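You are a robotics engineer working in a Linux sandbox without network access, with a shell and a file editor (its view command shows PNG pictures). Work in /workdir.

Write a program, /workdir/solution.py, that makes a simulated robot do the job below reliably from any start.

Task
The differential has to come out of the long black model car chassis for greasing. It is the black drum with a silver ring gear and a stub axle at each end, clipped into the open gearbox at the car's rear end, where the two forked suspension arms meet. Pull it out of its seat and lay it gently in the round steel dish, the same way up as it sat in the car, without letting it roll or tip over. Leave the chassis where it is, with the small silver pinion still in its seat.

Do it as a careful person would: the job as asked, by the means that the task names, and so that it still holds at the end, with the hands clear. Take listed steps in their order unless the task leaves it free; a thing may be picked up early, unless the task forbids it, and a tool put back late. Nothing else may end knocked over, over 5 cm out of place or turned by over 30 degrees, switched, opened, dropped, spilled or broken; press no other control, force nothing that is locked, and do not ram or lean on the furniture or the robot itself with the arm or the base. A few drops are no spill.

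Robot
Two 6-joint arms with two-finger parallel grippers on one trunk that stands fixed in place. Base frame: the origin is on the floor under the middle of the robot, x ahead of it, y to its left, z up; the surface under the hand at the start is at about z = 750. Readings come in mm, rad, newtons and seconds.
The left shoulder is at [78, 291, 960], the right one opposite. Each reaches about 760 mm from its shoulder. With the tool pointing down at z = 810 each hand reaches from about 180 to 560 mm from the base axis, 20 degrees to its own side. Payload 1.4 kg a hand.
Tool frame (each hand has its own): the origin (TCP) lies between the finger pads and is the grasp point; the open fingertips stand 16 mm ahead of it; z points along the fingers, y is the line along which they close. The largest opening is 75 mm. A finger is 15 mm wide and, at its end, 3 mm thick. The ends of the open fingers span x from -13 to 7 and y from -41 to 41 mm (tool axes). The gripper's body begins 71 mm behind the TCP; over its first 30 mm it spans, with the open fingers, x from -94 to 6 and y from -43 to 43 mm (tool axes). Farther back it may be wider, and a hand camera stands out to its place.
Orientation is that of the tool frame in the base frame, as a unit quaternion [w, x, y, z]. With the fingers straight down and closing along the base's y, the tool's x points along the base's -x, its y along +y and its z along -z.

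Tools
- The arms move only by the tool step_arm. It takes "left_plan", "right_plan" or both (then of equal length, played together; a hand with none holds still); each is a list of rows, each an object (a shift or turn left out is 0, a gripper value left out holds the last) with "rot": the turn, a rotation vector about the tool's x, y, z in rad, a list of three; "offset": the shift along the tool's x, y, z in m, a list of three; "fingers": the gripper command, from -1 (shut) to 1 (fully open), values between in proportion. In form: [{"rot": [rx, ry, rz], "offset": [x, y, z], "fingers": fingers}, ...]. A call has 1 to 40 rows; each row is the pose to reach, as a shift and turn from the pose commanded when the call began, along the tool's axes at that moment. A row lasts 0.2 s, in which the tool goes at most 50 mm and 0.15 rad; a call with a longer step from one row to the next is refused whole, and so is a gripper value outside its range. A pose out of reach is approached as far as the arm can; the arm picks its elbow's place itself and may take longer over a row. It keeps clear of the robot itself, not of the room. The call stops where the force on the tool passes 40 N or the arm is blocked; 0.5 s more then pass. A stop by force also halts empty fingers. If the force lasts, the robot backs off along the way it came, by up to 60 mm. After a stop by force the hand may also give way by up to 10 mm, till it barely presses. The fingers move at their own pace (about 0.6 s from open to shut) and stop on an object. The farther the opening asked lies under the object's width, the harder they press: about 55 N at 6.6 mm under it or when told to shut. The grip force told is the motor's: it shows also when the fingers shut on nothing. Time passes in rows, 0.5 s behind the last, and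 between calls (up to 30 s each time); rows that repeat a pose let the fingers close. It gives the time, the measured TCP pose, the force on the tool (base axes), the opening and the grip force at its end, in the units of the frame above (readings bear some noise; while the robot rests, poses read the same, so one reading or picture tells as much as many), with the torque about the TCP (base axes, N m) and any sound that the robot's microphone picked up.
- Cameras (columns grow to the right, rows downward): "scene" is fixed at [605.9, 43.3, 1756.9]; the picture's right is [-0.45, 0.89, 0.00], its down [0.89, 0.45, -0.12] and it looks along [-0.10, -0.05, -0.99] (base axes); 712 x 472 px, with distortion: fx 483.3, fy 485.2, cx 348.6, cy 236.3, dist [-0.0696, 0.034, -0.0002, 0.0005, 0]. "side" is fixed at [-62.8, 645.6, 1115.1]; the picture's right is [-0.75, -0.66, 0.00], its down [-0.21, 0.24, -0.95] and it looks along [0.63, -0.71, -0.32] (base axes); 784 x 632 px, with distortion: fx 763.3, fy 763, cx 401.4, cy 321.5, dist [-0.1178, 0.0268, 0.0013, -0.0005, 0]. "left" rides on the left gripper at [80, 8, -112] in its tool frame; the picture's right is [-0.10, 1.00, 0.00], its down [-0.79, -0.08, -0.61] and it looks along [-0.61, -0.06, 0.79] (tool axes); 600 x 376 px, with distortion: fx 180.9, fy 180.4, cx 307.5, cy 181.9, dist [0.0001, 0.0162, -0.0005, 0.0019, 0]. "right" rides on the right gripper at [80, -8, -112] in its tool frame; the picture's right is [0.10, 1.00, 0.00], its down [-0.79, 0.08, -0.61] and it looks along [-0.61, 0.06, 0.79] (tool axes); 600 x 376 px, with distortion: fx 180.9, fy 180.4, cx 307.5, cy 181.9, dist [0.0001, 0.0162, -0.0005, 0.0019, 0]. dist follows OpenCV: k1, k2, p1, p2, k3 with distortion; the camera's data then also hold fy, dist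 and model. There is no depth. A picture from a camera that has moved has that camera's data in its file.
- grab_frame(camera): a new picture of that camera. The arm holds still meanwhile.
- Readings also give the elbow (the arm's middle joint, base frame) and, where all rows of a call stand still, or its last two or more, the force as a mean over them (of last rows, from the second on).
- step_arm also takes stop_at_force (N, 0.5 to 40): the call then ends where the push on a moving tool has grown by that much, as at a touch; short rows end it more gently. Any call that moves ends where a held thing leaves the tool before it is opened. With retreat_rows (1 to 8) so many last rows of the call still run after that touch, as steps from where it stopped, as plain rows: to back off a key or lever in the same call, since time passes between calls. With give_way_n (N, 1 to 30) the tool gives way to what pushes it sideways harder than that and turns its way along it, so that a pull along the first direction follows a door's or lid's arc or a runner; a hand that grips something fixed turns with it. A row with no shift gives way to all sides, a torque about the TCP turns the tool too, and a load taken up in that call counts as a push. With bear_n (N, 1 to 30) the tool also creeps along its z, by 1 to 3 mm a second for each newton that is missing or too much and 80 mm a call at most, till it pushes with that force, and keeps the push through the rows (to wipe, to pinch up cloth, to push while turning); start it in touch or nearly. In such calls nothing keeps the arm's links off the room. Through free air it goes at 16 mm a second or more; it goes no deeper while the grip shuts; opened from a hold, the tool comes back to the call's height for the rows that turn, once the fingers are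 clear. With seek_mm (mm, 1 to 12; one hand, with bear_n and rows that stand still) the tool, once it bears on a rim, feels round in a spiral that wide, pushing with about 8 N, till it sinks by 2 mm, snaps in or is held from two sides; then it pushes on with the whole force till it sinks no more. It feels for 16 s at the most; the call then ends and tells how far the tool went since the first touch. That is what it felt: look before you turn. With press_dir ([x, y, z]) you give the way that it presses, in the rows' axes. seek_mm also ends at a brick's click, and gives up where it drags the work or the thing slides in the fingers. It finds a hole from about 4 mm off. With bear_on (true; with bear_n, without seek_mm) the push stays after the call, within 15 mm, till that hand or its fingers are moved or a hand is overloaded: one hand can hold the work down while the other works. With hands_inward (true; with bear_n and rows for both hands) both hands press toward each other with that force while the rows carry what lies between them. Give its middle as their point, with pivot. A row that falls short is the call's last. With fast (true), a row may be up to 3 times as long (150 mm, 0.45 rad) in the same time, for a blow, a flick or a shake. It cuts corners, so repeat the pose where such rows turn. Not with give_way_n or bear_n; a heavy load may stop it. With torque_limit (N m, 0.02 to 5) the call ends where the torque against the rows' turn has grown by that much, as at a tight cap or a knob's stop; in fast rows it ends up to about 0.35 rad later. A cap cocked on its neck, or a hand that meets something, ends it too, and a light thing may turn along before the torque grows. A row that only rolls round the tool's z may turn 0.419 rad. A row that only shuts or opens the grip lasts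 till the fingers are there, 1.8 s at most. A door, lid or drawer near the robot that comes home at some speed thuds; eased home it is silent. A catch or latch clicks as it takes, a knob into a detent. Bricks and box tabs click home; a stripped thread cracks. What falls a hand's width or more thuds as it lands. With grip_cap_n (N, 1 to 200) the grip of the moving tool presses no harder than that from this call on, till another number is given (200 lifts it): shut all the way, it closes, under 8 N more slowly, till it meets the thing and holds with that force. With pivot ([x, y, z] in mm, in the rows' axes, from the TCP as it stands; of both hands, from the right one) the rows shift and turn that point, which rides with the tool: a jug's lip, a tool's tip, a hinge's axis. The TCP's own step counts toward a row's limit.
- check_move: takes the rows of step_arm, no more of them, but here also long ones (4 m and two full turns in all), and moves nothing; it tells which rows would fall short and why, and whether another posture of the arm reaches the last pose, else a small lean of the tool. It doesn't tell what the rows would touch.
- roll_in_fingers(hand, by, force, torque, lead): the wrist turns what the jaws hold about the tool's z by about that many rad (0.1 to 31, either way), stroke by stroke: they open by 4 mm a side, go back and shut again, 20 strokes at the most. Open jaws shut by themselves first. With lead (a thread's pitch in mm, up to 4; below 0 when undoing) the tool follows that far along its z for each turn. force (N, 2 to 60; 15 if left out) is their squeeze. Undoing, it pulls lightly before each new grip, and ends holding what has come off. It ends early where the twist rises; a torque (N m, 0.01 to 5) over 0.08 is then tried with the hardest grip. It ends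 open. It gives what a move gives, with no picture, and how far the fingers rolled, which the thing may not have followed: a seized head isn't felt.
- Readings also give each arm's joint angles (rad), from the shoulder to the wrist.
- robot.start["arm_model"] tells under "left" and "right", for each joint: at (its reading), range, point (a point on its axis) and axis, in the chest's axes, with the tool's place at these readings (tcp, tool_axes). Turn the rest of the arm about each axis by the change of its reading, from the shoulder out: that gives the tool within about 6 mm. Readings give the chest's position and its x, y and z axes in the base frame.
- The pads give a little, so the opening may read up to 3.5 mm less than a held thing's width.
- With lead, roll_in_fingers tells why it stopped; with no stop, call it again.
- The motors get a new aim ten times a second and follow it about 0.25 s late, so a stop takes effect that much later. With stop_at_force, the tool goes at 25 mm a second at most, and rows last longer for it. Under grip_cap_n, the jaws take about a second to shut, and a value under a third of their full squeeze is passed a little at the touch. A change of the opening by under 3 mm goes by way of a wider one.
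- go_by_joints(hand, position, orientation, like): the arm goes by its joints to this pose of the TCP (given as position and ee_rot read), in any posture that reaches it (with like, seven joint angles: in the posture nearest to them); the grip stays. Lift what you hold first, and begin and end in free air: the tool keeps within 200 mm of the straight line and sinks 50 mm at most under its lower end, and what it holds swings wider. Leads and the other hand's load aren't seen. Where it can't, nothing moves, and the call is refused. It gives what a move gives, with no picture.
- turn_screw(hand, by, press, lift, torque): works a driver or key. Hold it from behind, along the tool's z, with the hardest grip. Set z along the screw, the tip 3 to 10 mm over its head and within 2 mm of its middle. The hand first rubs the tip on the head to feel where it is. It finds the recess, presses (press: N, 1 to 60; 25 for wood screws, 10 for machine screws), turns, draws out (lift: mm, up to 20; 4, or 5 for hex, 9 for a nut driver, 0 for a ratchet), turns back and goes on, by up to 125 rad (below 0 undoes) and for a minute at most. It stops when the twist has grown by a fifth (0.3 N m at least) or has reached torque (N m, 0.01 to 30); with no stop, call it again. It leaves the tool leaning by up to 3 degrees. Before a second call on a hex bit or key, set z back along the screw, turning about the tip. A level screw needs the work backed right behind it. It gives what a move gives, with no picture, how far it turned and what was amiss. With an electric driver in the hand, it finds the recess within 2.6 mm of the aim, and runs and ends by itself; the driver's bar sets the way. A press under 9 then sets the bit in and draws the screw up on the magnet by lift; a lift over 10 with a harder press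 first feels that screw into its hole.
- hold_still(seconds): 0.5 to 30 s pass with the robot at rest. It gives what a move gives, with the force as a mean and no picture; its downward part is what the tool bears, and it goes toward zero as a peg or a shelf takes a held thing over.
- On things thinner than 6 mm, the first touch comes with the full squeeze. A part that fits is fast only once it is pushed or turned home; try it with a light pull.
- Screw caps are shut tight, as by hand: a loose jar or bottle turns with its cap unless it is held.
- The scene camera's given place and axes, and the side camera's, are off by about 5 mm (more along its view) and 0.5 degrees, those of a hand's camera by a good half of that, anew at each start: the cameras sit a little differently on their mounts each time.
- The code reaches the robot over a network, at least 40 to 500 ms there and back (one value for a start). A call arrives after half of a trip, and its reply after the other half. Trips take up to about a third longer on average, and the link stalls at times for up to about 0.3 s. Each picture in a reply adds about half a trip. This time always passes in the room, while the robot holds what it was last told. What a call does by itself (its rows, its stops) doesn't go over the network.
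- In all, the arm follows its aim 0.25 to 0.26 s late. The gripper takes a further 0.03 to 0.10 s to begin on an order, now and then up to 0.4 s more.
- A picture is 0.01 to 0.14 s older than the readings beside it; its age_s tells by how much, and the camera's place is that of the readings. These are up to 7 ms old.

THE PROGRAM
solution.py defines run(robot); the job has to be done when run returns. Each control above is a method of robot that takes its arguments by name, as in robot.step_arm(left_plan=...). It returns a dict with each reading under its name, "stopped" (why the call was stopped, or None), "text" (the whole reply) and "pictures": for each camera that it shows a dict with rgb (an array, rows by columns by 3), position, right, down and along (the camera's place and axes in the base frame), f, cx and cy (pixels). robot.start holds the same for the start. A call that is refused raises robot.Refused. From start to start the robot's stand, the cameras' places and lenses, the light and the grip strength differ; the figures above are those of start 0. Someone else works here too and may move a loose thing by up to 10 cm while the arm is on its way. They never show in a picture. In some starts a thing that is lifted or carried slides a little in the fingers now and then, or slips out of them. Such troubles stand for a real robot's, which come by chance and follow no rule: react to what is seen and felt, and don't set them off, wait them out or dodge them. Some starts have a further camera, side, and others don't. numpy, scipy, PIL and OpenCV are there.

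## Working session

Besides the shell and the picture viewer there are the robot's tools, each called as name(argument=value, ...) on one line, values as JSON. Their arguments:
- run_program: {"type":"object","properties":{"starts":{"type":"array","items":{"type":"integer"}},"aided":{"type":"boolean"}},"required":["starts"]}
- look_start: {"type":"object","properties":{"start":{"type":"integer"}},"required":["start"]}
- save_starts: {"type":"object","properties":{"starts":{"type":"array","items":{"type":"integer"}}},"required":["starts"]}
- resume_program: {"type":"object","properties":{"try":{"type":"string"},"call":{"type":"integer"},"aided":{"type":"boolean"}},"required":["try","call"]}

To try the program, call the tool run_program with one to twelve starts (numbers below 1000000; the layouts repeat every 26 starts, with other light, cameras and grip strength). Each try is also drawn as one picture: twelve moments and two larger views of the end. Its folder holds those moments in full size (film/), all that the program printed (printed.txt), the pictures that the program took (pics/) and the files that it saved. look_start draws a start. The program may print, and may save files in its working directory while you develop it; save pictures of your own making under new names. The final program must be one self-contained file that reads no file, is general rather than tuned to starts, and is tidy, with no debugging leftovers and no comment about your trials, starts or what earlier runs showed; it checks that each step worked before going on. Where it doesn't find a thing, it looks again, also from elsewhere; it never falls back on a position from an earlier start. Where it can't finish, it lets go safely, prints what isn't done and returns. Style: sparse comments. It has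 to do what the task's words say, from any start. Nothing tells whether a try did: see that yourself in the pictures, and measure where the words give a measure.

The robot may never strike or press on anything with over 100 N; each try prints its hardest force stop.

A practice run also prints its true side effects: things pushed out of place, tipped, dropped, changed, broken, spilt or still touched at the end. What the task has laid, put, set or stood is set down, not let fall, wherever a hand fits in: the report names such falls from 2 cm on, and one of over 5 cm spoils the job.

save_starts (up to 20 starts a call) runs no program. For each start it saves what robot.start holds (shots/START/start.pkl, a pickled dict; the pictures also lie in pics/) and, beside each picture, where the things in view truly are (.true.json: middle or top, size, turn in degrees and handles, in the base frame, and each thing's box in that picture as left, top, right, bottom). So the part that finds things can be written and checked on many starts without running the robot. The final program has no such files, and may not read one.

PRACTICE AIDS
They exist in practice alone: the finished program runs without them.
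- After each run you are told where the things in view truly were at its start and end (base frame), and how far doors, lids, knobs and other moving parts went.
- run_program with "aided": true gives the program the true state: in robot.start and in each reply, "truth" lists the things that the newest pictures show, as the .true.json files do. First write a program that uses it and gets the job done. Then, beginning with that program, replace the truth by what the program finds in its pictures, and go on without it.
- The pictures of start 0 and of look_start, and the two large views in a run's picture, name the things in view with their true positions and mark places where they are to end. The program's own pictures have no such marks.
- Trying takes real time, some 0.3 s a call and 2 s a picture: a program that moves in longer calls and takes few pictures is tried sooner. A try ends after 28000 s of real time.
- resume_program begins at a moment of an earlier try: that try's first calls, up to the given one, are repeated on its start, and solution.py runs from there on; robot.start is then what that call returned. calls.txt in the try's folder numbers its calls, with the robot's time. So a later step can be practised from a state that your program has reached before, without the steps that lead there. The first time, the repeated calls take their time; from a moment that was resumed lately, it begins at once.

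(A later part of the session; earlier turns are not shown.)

View /workdir/runs/048_start214/film.png

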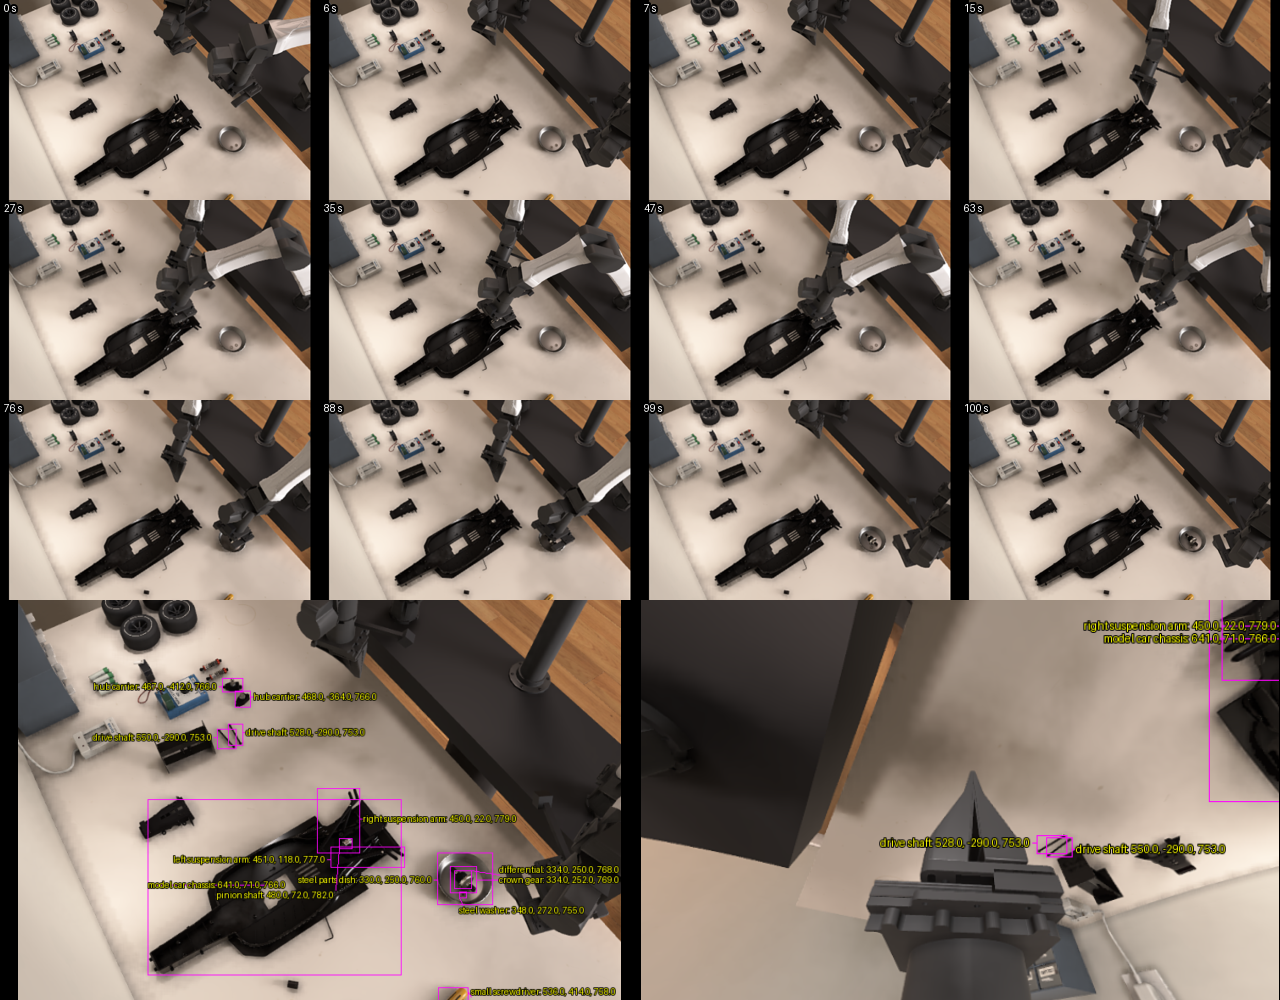

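```bash
cd /workdir/dev; cat p3_job.py
```

```text
PARK = {'left': shift(290, 330, 880) @ turn('z', 70) @ DOWN, 'right': shift(270, -200, 880) @ turn('z', -60) @ DOWN}
# Tool poses in the frame of the differential: the left hand grips the axle's ends, the right one
# presses its shut fingers on the block behind the gearbox.
GRIP = turn('y', -20) @ DOWN @ shift(-1, 0, -9)
HOLD = shift(-35, -2, 5) @ turn('z', 31) @ turn('y', -58) @ turn('z', -88) @ DOWN @ shift(0, 0, -FINGERTIP)
WAIT = shift(-35, -90, 35) @ HOLD
GRIP_GAP = 69
# The pull leans forward, as the soft wrist drifts back; more so when no clip guides the bearings.
CLIPPED_PULL, LOOSE_PULL = (1, 0, 4), (2.4, 0, 4)
# Where a loose differential can be taken across its axle: place along it, opening, merit.
CROSS_GRIPS = [(6, 47, 3), (24, 26, 2), (-6, 34, 1), (-24, 24, 0)]
DISH_LEANS, TABLE_LEANS = (4, 36), (-20, 36)  # how far the hand may lean back as it puts the differential down
# In the dish it lies on its ring gear and the far stub axle, so it is put down partly tilted.
LAY = shift(0, 3, 0) @ turn('x', 9)
# Lying so, it rolls like a cone: by about this many degrees for each that its axle swings.
ROLL_PER_YAW = -2.7


def on_car(place):
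    return place[0] > -68 and abs(place[1]) < 55


class Job:
    """Each step gives the next one, or None when the job is done."""

    def __init__(self, robot):
        self.robot = robot
        self.left, self.right = Arm(robot, 'left'), Arm(robot, 'right')
        self.troubles = self.misses = 0
        self.chassis = self.dish = self.clearing = self.before = None
        self.held = None  # the left tool in the differential's frame, while that is carried
        self.loose = None  # the differential's last known frame, once it has been pulled at
        self.perch = np.eye(4)  # its unrolled frame from the seat's, while it is on the car
        self.roll_known, self.roll_odds = True, 1.0 * (ROLLS == 0)
        self.skew = np.eye(4)

    def do(self):
        step = self.get_ready
        for _ in range(60):
            try:
                step = step()
            except (Trouble, self.robot.Refused) as trouble:
                self.troubles += 1
                if self.troubles > 11:
                    raise
                print(f'Trying again, as {trouble}.')
                note('TROUBLE', trouble, truth=1)  # DBG
                step = self.recover
            if step is None:
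                return
        raise Trouble('the differential does not come to lie upright')

    def recover(self):
        self.draw_back()
        if self.chassis is None:
            return self.get_ready
        if self.held is None:
            return self.pull_out if self.loose is None else self.find_loose
        self.carry(self.clearing, self.best_lay(TABLE_LEANS))
        self.find_dish()
        return self.put_down()

    def get_ready(self):
        for arm in (self.left, self.right):
            arm.move(PARK[arm.side], gap=OPEN)
            for offset in ((40, 0, 0), (0, -40, -20), (0, 40, -20)):
                if arm.calibrate():
                    break
                arm.move(shift(*offset) @ PARK[arm.side])
        self.park()
        return self.pull_out

    def park(self):
        for arm in (self.left, self.right):
            if apart(arm.aim, PARK[arm.side]) > 1:
                arm.move(PARK[arm.side])

    def fixed_view(self, camera='scene'):
        return View(self.robot.grab_frame(camera=camera)['pictures'][camera])

    def views(self):
        for camera in ('scene', 'side'):
            if camera in self.robot.start['pictures']:
                yield self.fixed_view(camera)
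        back = self.left.aim
        for y in (260, 100):
            self.left.move(shift(330, y, 900) @ turn('y', -5) @ DOWN, 15)
            view = self.left.look()
            self.left.move(back, 15)
            yield view

    def survey(self, search, name):
        for view in self.views():
            found = search(view)
            if found is not None:
                note('found', name, SCORE, fmt(found))  # DBG
                return found
        raise Trouble(f'no camera finds the {name}')

    def align(self, seat):
        self.skew = pose(seat[:3, :3] @ self.chassis[:3, :3].T, seat[:3, 3] - self.chassis[:3, 3])

    def as_seen(self, frame):
        """A frame from the fixed cameras, roughly as the left hand sees it."""
        return pose(self.skew[:3, :3] @ frame[:3, :3], frame[:3, 3] + self.skew[:3, 3])

    def find_dish(self):
        middle = shift(430, 150, RIM_HEIGHT)
        self.dish = self.survey(lambda view: search_dish(view, middle, 330), 'dish')

    def home_in(self, see, frame, target, stages):
        """Brings the left hand down on a target in stages, each until it is seen to be over it."""
        left, stalled = self.left, 0
        for height, slack in stages:
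            for tries in range(7):
                goal, before = frame @ shift(0, 0, height) @ target(), left.pose[2, 3]
                left.steer(goal, 15 if height > 20 else 4)
                lack = left.pose[2, 3] - goal[2, 3]
                stalled = stalled + lack if lack > max(0.6 * (before - goal[2, 3]), 0) else 0
                if stalled > 14:
                    raise Trouble('something is in the way of the left hand')
                frame = see(frame)
                off = (inv(frame) @ left.pose @ inv(target()))[:3, 3]
                if norm(off[:2] * [0.7, 1]) < slack * (1 + tries / 5) and off[2] - height < 2 + height / 3:
                    break
            else:
                raise Trouble('the left hand does not settle on its place')
        return frame

    def pull_out(self):
        left, right = self.left, self.right
        if self.loose is None:
            self.before = self.fixed_view()
        self.find_dish()
        self.clearing = self.survey(search_clearing, 'room on the table')
        self.chassis = rough = self.survey(search_chassis, 'chassis')
        higher = 12 * (self.troubles % 3)

        right.move(rough @ shift(-10, -20, 90 + higher) @ HOLD, gap=0)
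        block = right.find_chassis(rough)
        for height in (55, 25):
            right.steer(block @ shift(0, -5, height) @ HOLD)
            block = right.see_chassis(block)
        right.steer(block @ WAIT, 25)

        left.move(rough @ shift(0, 0, 77 + higher) @ GRIP, gap=GRIP_GAP)
        seat = left.find_chassis(rough)
        self.align(seat)
        stages = ((47, 6), (26, 2.5), (17, 1.5), (8, 2), (0, 1.8))
        seat = self.home_in(self.see_perched, seat @ self.perch, lambda: GRIP, stages) @ inv(self.perch)
        left.clasp(ALONG_AXLE)
        seat = left.see_chassis(seat)
        note('GRIP', left.gap, fmt(inv(seat @ self.perch) @ left.pose @ inv(GRIP)), truth=1)  # DBG
        grip = inv(seat) @ left.pose

        if self.chassis_moved(10, 4):
            raise Trouble('the chassis has been moved')
        touch = self.hold_chassis(block)
        pull = CLIPPED_PULL if self.loose is None else LOOSE_PULL
        self.loose = seat @ self.perch @ turn('y', 0 if self.loose is None else roll_of(self.loose))
        held = inv(self.loose) @ seat @ grip
        seat = self.unclip(seat, grip, pull)
        self.held = held
        self.clear_right(touch)
        left.steer(seat @ shift(0, 0, 35 - self.perch[2, 3]) @ grip, 6)
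        self.align(left.see_chassis(seat))
        return self.put_down()

    def see_perched(self, guess):
        """The differential's frame on the black car, by way of the chassis's edges."""
        return self.left.see_chassis(guess @ inv(self.perch)) @ self.perch

    def chassis_moved(self, distance, angle):
        was, now = self.chassis, search_chassis(self.fixed_view())
        note('again', SCORE['car'], fmt(inv(was) @ now) if now is not None else None)  # DBG
        if now is None:
            return False
        return apart(was, now) > distance or abs(yaw_of(inv(was) @ now)) > angle

    def hold_chassis(self, block):
        """Presses the chassis down with the right hand; gives the aim of the first touch."""
        right = self.right
        for place in ((-15, -20, 16), (0, 0, 8)):
            right.steer(block @ shift(*place) @ HOLD)
            block = right.see_chassis(block)
        right.steer(block @ shift(0, 0, -5) @ HOLD, 3)
        touch = right.aim
        right.play([touch @ right.flex([0, 0, -force]) for force in (1, 2, 3, 4, 5, 6, 6)])
        off = (inv(block) @ right.pose @ inv(HOLD))[:3, 3]
        note('PRESS', off.round(1))  # DBG
        if norm(off[:2]) > 12 or off[2] < -18:
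            raise Trouble('the right hand has missed the block')
        return touch

    def clear_right(self, start):
        """Takes the right hand off the car sideways, between the left hand and the robot's body."""
        via = [(start, 5), (shift(0, -20, 14) @ start, 7), (shift(0, -90, 40) @ start, 30)]
        self.right.move(shift(-30, -120, 45) @ start, via=via)

    def unclip(self, seat, grip, pull):
        left = self.left
        gripped, low = left.aim, left.pose[2, 3]
        try:
            for _ in range(12):
                left.move(shift(*seat[:3, :3] @ pull) @ left.aim, 2)
                note('pull', round(left.pose[2, 3] - low, 1))  # DBG
                if left.pose[2, 3] > low + 5:
                    break
            else:
                raise Trouble('the differential does not come out')
            left.steer(seat @ shift(0, 0, 20) @ grip, 4)
            seat = left.see_chassis(seat)
            if not left.holds() or (inv(seat) @ left.pose @ inv(grip))[2, 3] < 8:
                raise Trouble('the differential has not come out')
        except Trouble:
            if left.holds():
                left.move(gripped, 2)
            raise
        return seat

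    def see_dish(self, guess):
        """The dish's frame; also follows the differential, should it slide in the fingers."""
        left = self.left
        if not left.holds():
            raise Trouble('the differential has slipped out')
        view = left.look()
        carried = self.carried()
        seen, score = fit_differential([view], carried, (2, 1, 2, 1, 1))
        if score > 0.3:
            slide, ray = seen[:3, 3] - carried[:3, 3], unit(carried[:3, 3] - view.T[:3, 3])
            self.held = inv(shift(*(slide - ray * (slide @ ray))) @ carried) @ left.pose
        view.hide(apply(inv(left.mount) @ inv(self.held), list(product((-8, 8), (-31, 31), (-8, 8)))))
        return left.see_dish(view, guess)

    def best_lay(self, leans):
        """The pose nearest to upright in which the hand can put the differential down."""
        for rise, roll in product((0, -10, 10, -20, 20, -35, 35), sorted(range(-180, 180, 3), key=abs)):
            lay = LAY @ turn('x', rise) @ turn('y', roll)
            x, y, z = np.degrees(np.arcsin(np.clip((lay @ self.held)[2, :3], -1, 1)))
            if leans[0] < -x < leans[1] and abs(y) < 12 and z < 0:
                return lay
        raise Trouble('the differential sits askew in the fingers')

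    def put_down(self):
        """The step that fits the present grip: into the dish only if it ends upright there."""
        sure = self.roll_known and self.left.widths == ALONG_AXLE
        return self.lay_down if sure and abs(roll_of(self.best_lay(DISH_LEANS))) < 7 else self.set_aside

    def carried(self):
        return self.left.pose @ inv(self.held)

    def carry(self, place, lay):
        """Carries the differential low over a place; gives that place's frame, turned so that the arm reaches."""
        left, height = self.left, self.as_seen(self.dish)[2, 3] + 31
        for yaw in (0, -30, 30, 180, 150, 210, -60, 60, 120, 240):
            frame = self.as_seen(place) @ turn('z', yaw)
            target = frame @ lay @ self.held
            if abs(yaw_of(target)) < 105 and left.reaches(shift(0, 0, 42) @ target, shift(-12, 0, -20) @ target):
                break
        else:
            raise Trouble('the place to put the differential is out of reach')
        note('yaw', yaw, roll_of(lay))  # DBG
        self.leave_car()
        if place is self.clearing and apart(frame, self.carried()) < 40:
            height = frame[2, 3] + 16
        self.lift(height)
        left.steer(shift(0, 0, height - frame[2, 3]) @ target, 9)
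        return frame

    def leave_car(self):
        """Takes the differential the shortest way off the car, which is backward."""
        left, seat = self.left, self.as_seen(self.chassis)
        for back, height in ((82, 35), (95, 19)):
            x, y, _ = (inv(seat) @ self.carried())[:3, 3]
            if x > 5 - back and y < 110:
                self.lift(seat[2, 3] + height)
                left.steer(shift(*apply(seat, (-back, y, height)) - self.carried()[:3, 3]) @ left.pose, 9)

    def lift(self, height):
        for _ in range(2):
            lack = height - self.carried()[2, 3]
            if lack > 3:
                self.left.rise(lack, 6)

    def let_go(self):
        """Opens the fingers and draws them away, on the side that the differential does not tip to."""
        left = self.left
        self.loose, self.held, self.perch = self.carried(), None, None
        left.grip(min(left.gap + 16, OPEN))
        left.move(shift(*(-3 * self.loose[:3, 1] + (0, 0, 14))) @ left.aim, 3)
        left.rise(40)

    def see_laid(self, view):
        seen, score = fit_differential([view], self.loose @ turn('x', 8), (8, 8, 5, 25, 2))
        if score < 0.3:
            raise Trouble('the differential is not where it was laid')
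        self.came_to_rest(seen)

    def lay_down(self):
        left, lay = self.left, self.best_lay(DISH_LEANS)
        expected = self.carry(self.dish, lay)
        dish = self.see_dish(expected)
        moved = (dish - expected)[:2, 3]
        note('moved', norm(moved))  # DBG
        if norm(moved) > 35:
            self.dish = shift(*moved, 0) @ self.dish
            return self.lay_down
        dish = self.home_in(self.see_dish, dish, lambda: lay @ self.held, ((28, 6), (14, 3), (6, 3)))
        left.touch_down((dish @ lay @ self.held)[2, 3])
        dish = self.see_dish(dish)
        laid = inv(dish) @ self.carried()
        note('laid', fmt(laid), truth=1)  # DBG
        if norm(laid[:2, 3]) > 16 or laid[2, 3] > 8:
            raise Trouble("the differential has not come down on the dish's floor")
        self.let_go()

        view = left.look()
        dish = left.see_dish(view, dish)
        self.see_laid(view)
        inside = (inv(dish) @ self.loose)[:3, 3]
        if norm(inside[:2]) > 25 or inside[2] > 8 or abs(roll_of(self.loose)) > 27:
            raise Trouble('the differential has rolled away')
        left.rise(30)
        self.park()
        return self.check_chassis

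    def came_to_rest(self, frame):
        """Reckons how far the differential has rolled since it was let go."""
        rolled = ROLL_PER_YAW * wrap(yaw_of(frame) - yaw_of(self.loose))
        if apart(frame, self.loose) > 12:
            self.misses = 0
        self.loose, self.perch = frame @ turn('y', roll_of(self.loose) + rolled), None
        note('rest', fmt(frame), 'rolled', rolled, roll_of(self.loose), truth=1)  # DBG

    def follow(self, frame, view=None, slack=4):
        """The differential's frame off the car, near a guess."""
        seen, score = fit_differential([view or self.left.look()], frame, (slack, slack, slack, 4, 0.7))
        if score < 0.05:
            raise Trouble('the left camera has lost the differential')
        self.loose = seen @ turn('y', roll_of(self.loose))
        return seen

    def look_over(self, place, yaw):
        """A view of a place from above with the left hand so turned, or None if that is out of reach."""
        for lean in (0, 15, 30, 45):
            above = shift(*place) @ turn('z', yaw) @ shift(lean, 0, 75 + 10 * (self.troubles % 2))
            if self.left.reaches(above @ turn('y', -lean) @ DOWN):
                self.left.move(above @ turn('y', -lean) @ DOWN, gap=OPEN)
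                return self.left.look()
        return None

    def find_loose(self):
        """Looks for the differential where the scene has changed since the start."""
        self.robot.hold_still(seconds=2)
        last = np.r_[self.loose[:2, 3] - self.skew[:2, 3], LYING_HEIGHT + 5]
        places = search_changes(self.before, self.fixed_view(), shift(*last))
        note('changes', np.round(places).tolist(), SCORE['heat'], truth=1)  # DBG
        self.find_dish()
        self.roll_known, self.roll_odds = False, gaussian_filter1d(self.roll_odds, 45, mode='wrap')
        seat = self.as_seen(self.chassis)
        found, score = seat, 0.15
        for yaw, place in product((0, -50), places + [last]):
            guess = self.as_seen(shift(*place) @ shift(0, 0, 20 * on_car(apply(inv(self.chassis), place))))
            view = self.look_over(guess[:3, 3], yaw) if score < 0.4 else None
            if view is not None:
                match = fit_differential([view], guess, (16, 16, 12, 180, 25))
                found, score = max((found, score), match, key=lambda f: f[1])
        if on_car((inv(seat) @ found)[:3, 3]):
            return self.inspect_car(found)
        self.came_to_rest(found)
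        return self.fetch

    def inspect_car(self, guess):
        """Finds how the differential lies on the car, from views that the chassis's edges tie together."""
        seat, views = self.as_seen(self.chassis), []
        for yaw in (45, 0, -30, -60):
            view = self.look_over(guess[:3, 3], yaw)
            seen = view and fit_chassis(view, seat)
            if seen is not None:
                view.T = inv(seen) @ view.T
                views.append(view)
        note('views', views=[(v.lens, v.T, v.hidden) for v in views], guess=inv(seat) @ guess)  # DBG
        if not views:
            raise Trouble('the left camera does not find the chassis')
        perch, score = fit_differential(views, inv(seat) @ guess, (12, 12, 8, 180, 20))
        note('PERCH', len(views), score, perch[:3, 3].round(1), yaw_of(perch), rise_of(perch), truth=2)  # DBG
        seated = norm(perch[:3, 3]) < 14 and perch[1, 1] > np.cos(np.radians(25))
        if score < (-0.1 if seated else 0.08):
            raise Trouble('the differential is not to be found')
        run_in = perch[0, 3] - (inv(seat) @ self.loose)[0, 3]  # it rolls as it runs down into its seat
        rolled = np.clip(8 * run_in, -60, 60) * seated
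        self.perch, self.loose = perch, seat @ perch @ turn('y', roll_of(self.loose) + rolled)
        if not seated:
            return self.fetch
        self.draw_back()
        return self.pull_out

    def pick_up(self, grips, gap, widths, to_ground=False):
        """Takes the loose differential with the first of these grips that the arm reaches."""
        left, frame = self.left, unrolled(self.loose)
        for spare, grip in product((25, 10), grips):
            target = frame @ grip
            above, below = shift(0, 0, 60) @ target, shift(-10, 0, -12) @ target
            if abs(yaw_of(target)) < 105 and left.reaches(above, below, spare=spare):
                break
        else:
            raise Trouble('the differential lies out of reach')
        note('plan grip', fmt(target @ DOWN))  # DBG
        left.move(shift(0, 0, 65) @ target, gap=gap)
        if self.perch is None:
            see, frame = self.follow, self.follow(frame, slack=14)
        else:
            see, frame = self.see_perched, left.find_chassis(frame @ inv(self.perch)) @ self.perch
        frame = self.home_in(see, frame, lambda: grip, ((40, 6), (22, 3), (10, 2.5)))
        goal = shift(0, 0, -1) @ frame @ grip
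        for _ in range(2):
            left.steer(goal, 3)
            if left.pose[2, 3] > goal[2, 3] + 7.5:
                raise Trouble('something is in the way of the left hand')
            if left.force[2] > 6:
                left.rise(2)
                break
        if to_ground:
            left.touch_down(goal[2, 3])
        note('PICK', fmt(inv(frame) @ left.pose @ inv(grip)), truth=1)  # DBG
        left.clasp(widths)
        note('clasped', left.gap, truth=1)  # DBG
        self.held, self.misses = turn('y', -roll_of(self.loose)) @ grip, 0
        return self.put_down()

    def fetch(self):
        """Takes the differential across its axle, at the place with the most room around it."""
        frame, plumb = unrolled(self.loose), turn('x', -rise_of(self.loose))
        obstacles = apply(inv(frame) @ self.as_seen(self.chassis), OBSTACLES)

        def room(place):
            y, gap, merit = place
            fingers = list(product((-gap / 2 - 3, gap / 2 + 3), (-6, 0, 6), (-6, 2, 10, 18)))
            return min(norm(apply(shift(0, y, 0) @ plumb, fingers)[:, None] - obstacles, axis=2).min(), 14) + merit

        y, gap, _ = sorted(CROSS_GRIPS, key=room, reverse=True)[self.misses % len(CROSS_GRIPS)]
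        note('fetch', y, [round(room(p)) for p in CROSS_GRIPS])  # DBG
        self.misses += 1
        sides = sorted((90, -90), key=lambda side: abs(wrap(yaw_of(frame) + side)))
        grips = [shift(0, y, 0) @ plumb @ turn('z', side) @ turn('y', -lean) @ DOWN @ shift(3, 0, -10)
                 for lean in (0, 14, -14, 25, -25) for side in sides]
        return self.pick_up(grips, gap, ACROSS_AXLE, to_ground=y < -20 and self.perch is None)

    def put_on_table(self):
        left, lay = self.left, self.best_lay(TABLE_LEANS)
        target = self.carry(self.clearing, lay) @ lay @ self.held
        for _ in range(2):
            left.steer(shift(0, 0, 14) @ target, 6)
        left.touch_down(target[2, 3])
        note('aside', fmt(inv(target) @ left.pose), truth=1)  # DBG
        self.let_go()

    def set_aside(self):
        """Puts the differential on the bare table, as far toward upright as the wrist turns, and reads its roll."""
        self.put_on_table()
        left, sights = self.left, []
        above = shift(*self.loose[:3, 3]) @ turn('z', wrap(yaw_of(self.loose), 180)) @ shift(0, 0, 44)
        left.move(above @ DOWN, gap=OPEN)
        self.see_laid(left.look())
        for lean in (-15, -5, 6, 16, 25, 34):
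            left.move(above @ shift(6 - lean, 0, 0) @ turn('y', -lean) @ DOWN, 20)
            view = left.look()
            self.follow(self.loose, view, 6)
            sights.append(slot_light(view, self.loose))
        seen = any(light > 0.35 for _, light in sights)
        if seen or not self.roll_known:
            odds = weigh_rolls(self.roll_odds, sights)
            error = ROLLS[odds.argmax()]
            self.loose, self.roll_known, self.roll_odds = self.loose @ turn('y', error), seen, np.roll(odds, -error)
        note('ROLL', roll_of(self.loose), seen, truth=1)  # DBG
        note('sights', [(round(a), round(100 * np.nan_to_num(l, nan=-1))) for a, l in sights])  # DBG
        return self.regrip

    def regrip(self):
        """Takes the axle's ends with the wrist leaning so that it has room to turn the differential upright."""
        flip = 180 * (abs(wrap(yaw_of(self.loose))) > 90)
        best = 20 - roll_of(self.loose) * (-1 if flip else 1)
        leans = sorted(range(-16, 33, 6), key=lambda lean: abs(lean - best))
        grips = [turn('z', flip) @ turn('y', -lean) @ DOWN @ shift(0, 0, -10) for lean in leans]
        return self.pick_up(grips, OPEN - 2, ALONG_AXLE)

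    def draw_back(self):
        """Brings the hands clear after trouble."""
        left, right = self.left, self.right
        if apart(right.aim, PARK['right']) > 50:
            if self.chassis is not None and right.aim[1, 3] > self.chassis[1, 3] - 70:
                self.clear_right(shift(0, 0, 10) @ right.aim)
            right.move(PARK['right'])
        if self.held is not None:
            if left.holds():
                return self.lift(self.as_seen(self.dish)[2, 3] + 31)
            self.loose, self.held = self.carried(), None
        left.grip(max(left.gap, min(left.widths[1] + 6, GRIP_GAP)))
        left.rise(np.clip(SEAT_HEIGHT + 65 + self.skew[2, 3] - left.pose[2, 3], 0, 70), 8)
        self.park()

    def check_chassis(self):
        view = self.fixed_view()
        seat = search_chassis(view)
        note('end', seat is not None and (apart(seat, self.chassis), gleams(view, seat, PINION)), truth=1)  # DBG
        if seat is None or apart(seat, self.chassis) > 30:
            print('Not done: the chassis is not seen where it was.')
        elif not gleams(view, seat, PINION):
            print('Not done: the pinion is not seen in its seat.')
        else:
            print('The differential lies in the dish.')

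    def give_up(self):
        """Puts down what is held and brings the hands clear."""
        with suppress(Trouble, self.robot.Refused):
            self.draw_back()
            if self.held is not None:
                self.put_on_table()
                self.park()


def run(robot):
    job = Job(robot)
    try:
        job.do()
    except (Trouble, robot.Refused) as trouble:
        print(f'Not done: the differential is not laid in the dish, as {trouble}.')
        job.give_up()
```

```bash
cd /workdir/dev; cat p0_head.py; cat p2_arm.py
```

```text
"""Takes the differential out of the model car and lays it in the steel dish (lengths in mm)."""
from contextlib import suppress
from itertools import product

import cv2
import numpy as np
from numpy.linalg import inv, norm
from scipy.ndimage import gaussian_filter1d, map_coordinates
from scipy.spatial.transform import Rotation

SCORE = {}  # DBG
TABLE = 750
SEAT_HEIGHT = TABLE + 32
RIM_HEIGHT = TABLE + 20
RIM_RADIUS, FLOOR_RADIUS, DISH_DEPTH = 51, 41.5, 17
FOOT_RADIUS, FOOT_DEPTH = 45, 18.5
LYING_HEIGHT = TABLE + 14
ALONG_AXLE, ACROSS_AXLE = (58.7, 63.7), (4, 36)  # the openings of a good grip
SLOT_ANGLE = -55  # of the slot in the stub beside the gear, round the axle from straight up
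PINION = (24, 0)  # where it gleams in the gearbox
OPEN, FINGERTIP = 75, 16
JOINT_STIFFNESS = 1000 * np.array([80, 80, 80, 80, 10, 10, 10])  # N mm / rad

# The differential's parts as they look: from and to along the axle (the gear at +y), radius, shade.
DARK, GROUND, SILVER = 0, 1, 2
PARTS = [(-29.7, -18.4, 3.9, DARK), (-18.4, -13.1, 5, SILVER), (-13.1, -8, 4.4, DARK), (-8, 6, 10.4, DARK),
         (6, 8.5, 16.5, SILVER), (8.5, 11.4, 15.7, SILVER), (11.4, 18, 5, SILVER), (18, 29.7, 3.9, DARK)]

# The car's shape, from the middle of the seated differential: x to the nose, y left, z up.
SILHOUETTE = [(-61, 57), (36, 57), (36, 90), (266, 90), (294, 66), (303, 28), (438, 17), (438, -18),
              (303, -33), (294, -68), (266, -93), (36, -93), (36, -60), (-61, -60)]
WINDOW = [(152, 17), (212, 17), (212, -23), (152, -23)]
# The tops of the suspension arms, the block and the gearbox: start, end, 0.
RIDGES = [(60, 10, -2, -35, 60, -1, 0), (60, -12, -2, -41, -69, 1, 0), (-62, -9, 0, 30, -17, 4, 0),
          (-62, 9, 0, 30, 17, 4, 0), (-45, 0, 5, 30, 0, 5, 0)]


DOWN = turn('y', 180)


class Trouble(Exception):
    """A step didn't work."""


class Arm:
    """One arm. Poses are in the frame of its own readings, which is a little off the room's."""

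    def __init__(self, robot, side):
        self.robot, self.side = robot, side
        self.model = robot.start['arm_model'][side]
        self.take(robot.start)
        self.aim, self.widths = self.pose, (0, 0)
        self.told_mount = self.mount = inv(self.pose) @ View(robot.start['pictures'][side]).T

    def take(self, reading):
        w, x, y, z = reading[self.side + '_ee_rot']
        self.pose = pose(Rotation.from_quat([x, y, z, w]).as_matrix(), reading[self.side + '_position'])
        self.gap, self.force = reading[self.side + '_finger_gap'], reading[self.side + '_ft_force']
        self.joints = np.array(reading[self.side + '_joint angles'])

    def plan(self, poses, gap=None):
        rows = []
        for T in poses:
            x = untwist(inv(self.aim) @ T)
            rows.append({'rot': x[:3].tolist(), 'offset': (x[3:] / 1000).tolist()})
            if gap is not None:
                rows[-1]['fingers'] = float(min(2 * gap / OPEN - 1, 1))
        return {self.side + '_plan': rows}

    def reaches(self, *poses, spare=25):
        """Whether the arm takes these poses with length and turn to spare; its readings fail near full stretch."""
        farther = [shift(*spare * unit(T[:2, 3] - self.model['point'][0][:2]), 0) @ T @ turn('z', angle)
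                   for T, angle in zip(poses, (6, -6))]
        return 'short' not in self.robot.check_move(**self.plan(list(poses) + farther))['text']

    def play(self, poses, gap=None):
        reply = self.robot.step_arm(**self.plan(poses, gap))
        self.take(reply)
        self.aim = self.pose if reply['stopped'] or 'out of reach' in reply['text'] else poses[-1]
        if reply['stopped']:
            raise Trouble(f"the {self.side} arm {reply['stopped'].split(';')[0]}")

    def move(self, target, step=30, gap=None, via=()):
        poses = [self.aim]
        for goal, pace in [*via, (target, step)]:
            start, x = poses[-1], untwist(inv(poses[-1]) @ goal)
            count = int(max(norm(x[3:]) / pace, norm(x[:3]) / 0.12)) + 1
            poses += [start @ twist(x * (i + 1) / count) for i in range(count)]
        poses = poses[1:] + [target]
        for first in range(0, len(poses), 40):
            self.play(poses[first:first + 40], gap)

    def steer(self, target, step=15):
        """Moves the aim by what the measured pose lacks, which makes up for the soft joints."""
        self.move(pose(target[:3, :3] @ self.pose[:3, :3].T @ self.aim[:3, :3],
                       self.aim[:3, 3] + target[:3, 3] - self.pose[:3, 3]), step)

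    def rise(self, height, step=15):
        self.move(shift(0, 0, height) @ self.aim, step)

    def grip(self, gap):
        self.play([self.aim] * 5, gap)

    def clasp(self, widths):
        """Shuts the fingers on something whose width lies in this range."""
        self.widths = widths
        self.grip(0)
        if not self.holds():
            raise Trouble('the fingers have missed their hold')

    def holds(self):
        return self.widths[0] < self.gap < self.widths[1]

    def touch_down(self, floor):
        """Lowers the hand until it stops following, as expected at this height, and eases off."""
        stalled, resting = 0, self.aim
        while stalled < (2 if self.pose[2, 3] < floor + 2.5 else 6):
            before = self.pose[2, 3]
            if before < floor - 25:
                raise Trouble('the hand feels no ground')
            self.rise(-2, 1)
            stalled = stalled + 1 if before - self.pose[2, 3] < 0.6 else 0
            resting = resting if stalled else self.aim
            note('lower', self.pose[2, 3] - floor, stalled)  # DBG
        self.move(resting, 2)

    def forward(self, joints):
        T, m = np.eye(4), self.model
        for axis, point, angle in zip(m['axis'], m['point'], joints - m['at']):
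            rot = Rotation.from_rotvec(np.multiply(axis, angle)).as_matrix()
            T = T @ pose(rot, point - rot @ point)
        return T @ pose(np.transpose(m['tool_axes']), m['tcp'])

    def flex(self, force):
        """The change of aim that makes the resting fingertips exert this force and no other."""
        here, tip = self.forward(self.joints), (0, 0, FINGERTIP)
        levers = [(apply(self.forward(self.joints + e), tip) - apply(here, tip)) / 1e-4 for e in np.eye(7) * 1e-4]
        return inv(here) @ self.forward(self.joints + np.dot(levers, force) / JOINT_STIFFNESS)

    def look(self):
        view = View(self.robot.grab_frame(camera=self.side)['pictures'][self.side])
        self.pose = view.T @ inv(self.told_mount)
        view.T = self.pose @ self.mount
        for corners in self.fingers() + [list(product((-94, 6), (-55, 55), (-62, -100)))]:
            view.hide(apply(inv(self.mount), corners))
        return view

    def fingers(self):
        outlines = [np.add(c, [0, sign * self.gap / 2, 0]) for c, sign in zip(FINGER_EDGES, (-1, 1))]
        return outlines if self.side == 'left' else [c[::-1] * [1, -1, 1] for c in outlines]

    def calibrate(self):
        """Finds how the camera sits on the hand, from the open fingers against the table."""
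        model = np.vstack([edge_points(np.c_[c[:-1], c[1:], np.zeros(len(c) - 1)], 3) for c in self.fingers()])
        view = self.look()
        view.hidden[:] = False
        T = inv(self.told_mount)
        for distance in (5, 0):
            T, agree = best_fit(view, around(T, distance), model, finger_edges, (8, 5, 3, 2), [0.005] * 3 + [2.5] * 3)
        note('cal', self.side, agree.mean(), fmt(inv(self.told_mount) @ inv(T)))  # DBG
        if agree.mean() < 0.7:
            return False
        self.mount = inv(T)
        return True

    def find_chassis(self, guess):
        seat = fit_chassis(self.look(), guess)
        if seat is None:
            raise Trouble(f'the {self.side} camera does not find the chassis')
        return seat

    def see_chassis(self, guess):
        """The seat's frame within a few millimetres of where it was last seen."""
        view = self.look()
        near = inv(view.T) @ guess
        T, agree = best_fit(view, around(near, 4), CAR, dark_edges, (5, 4, 3, 2), [0.012] * 3 + [4] * 3)
        note('car', self.side, 'near', agree.sum(), fmt(inv(view.T @ T) @ self.pose)[3:], fmt(inv(near) @ T), T=T, mount=self.mount)  # DBG
        if agree.sum() < (130 if self.side == 'left' else 80) or apart(T, near) > 10:
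            raise Trouble(f'the {self.side} camera has lost the chassis')
        return view.T @ T

    def see_dish(self, view, guess):
        """The rim's frame, turned like the guess, wherever the dish stands in view."""
        guesses = [guess, search_dish(view, guess, 160, range(-24, 25, 6))]
        found, score = max((fit_dish(view, g) for g in guesses if g is not None), key=lambda f: f[1])
        note('dish', SCORE['dish'], score, fmt(inv(found) @ self.pose)[3:], fmt(inv(guess) @ found), T=inv(view.T) @ found, mount=self.mount)  # DBG
        if score < 0.35:
            raise Trouble(f'the {self.side} camera has lost the dish')
        return pose(guess[:3, :3], found[:3, 3])
```

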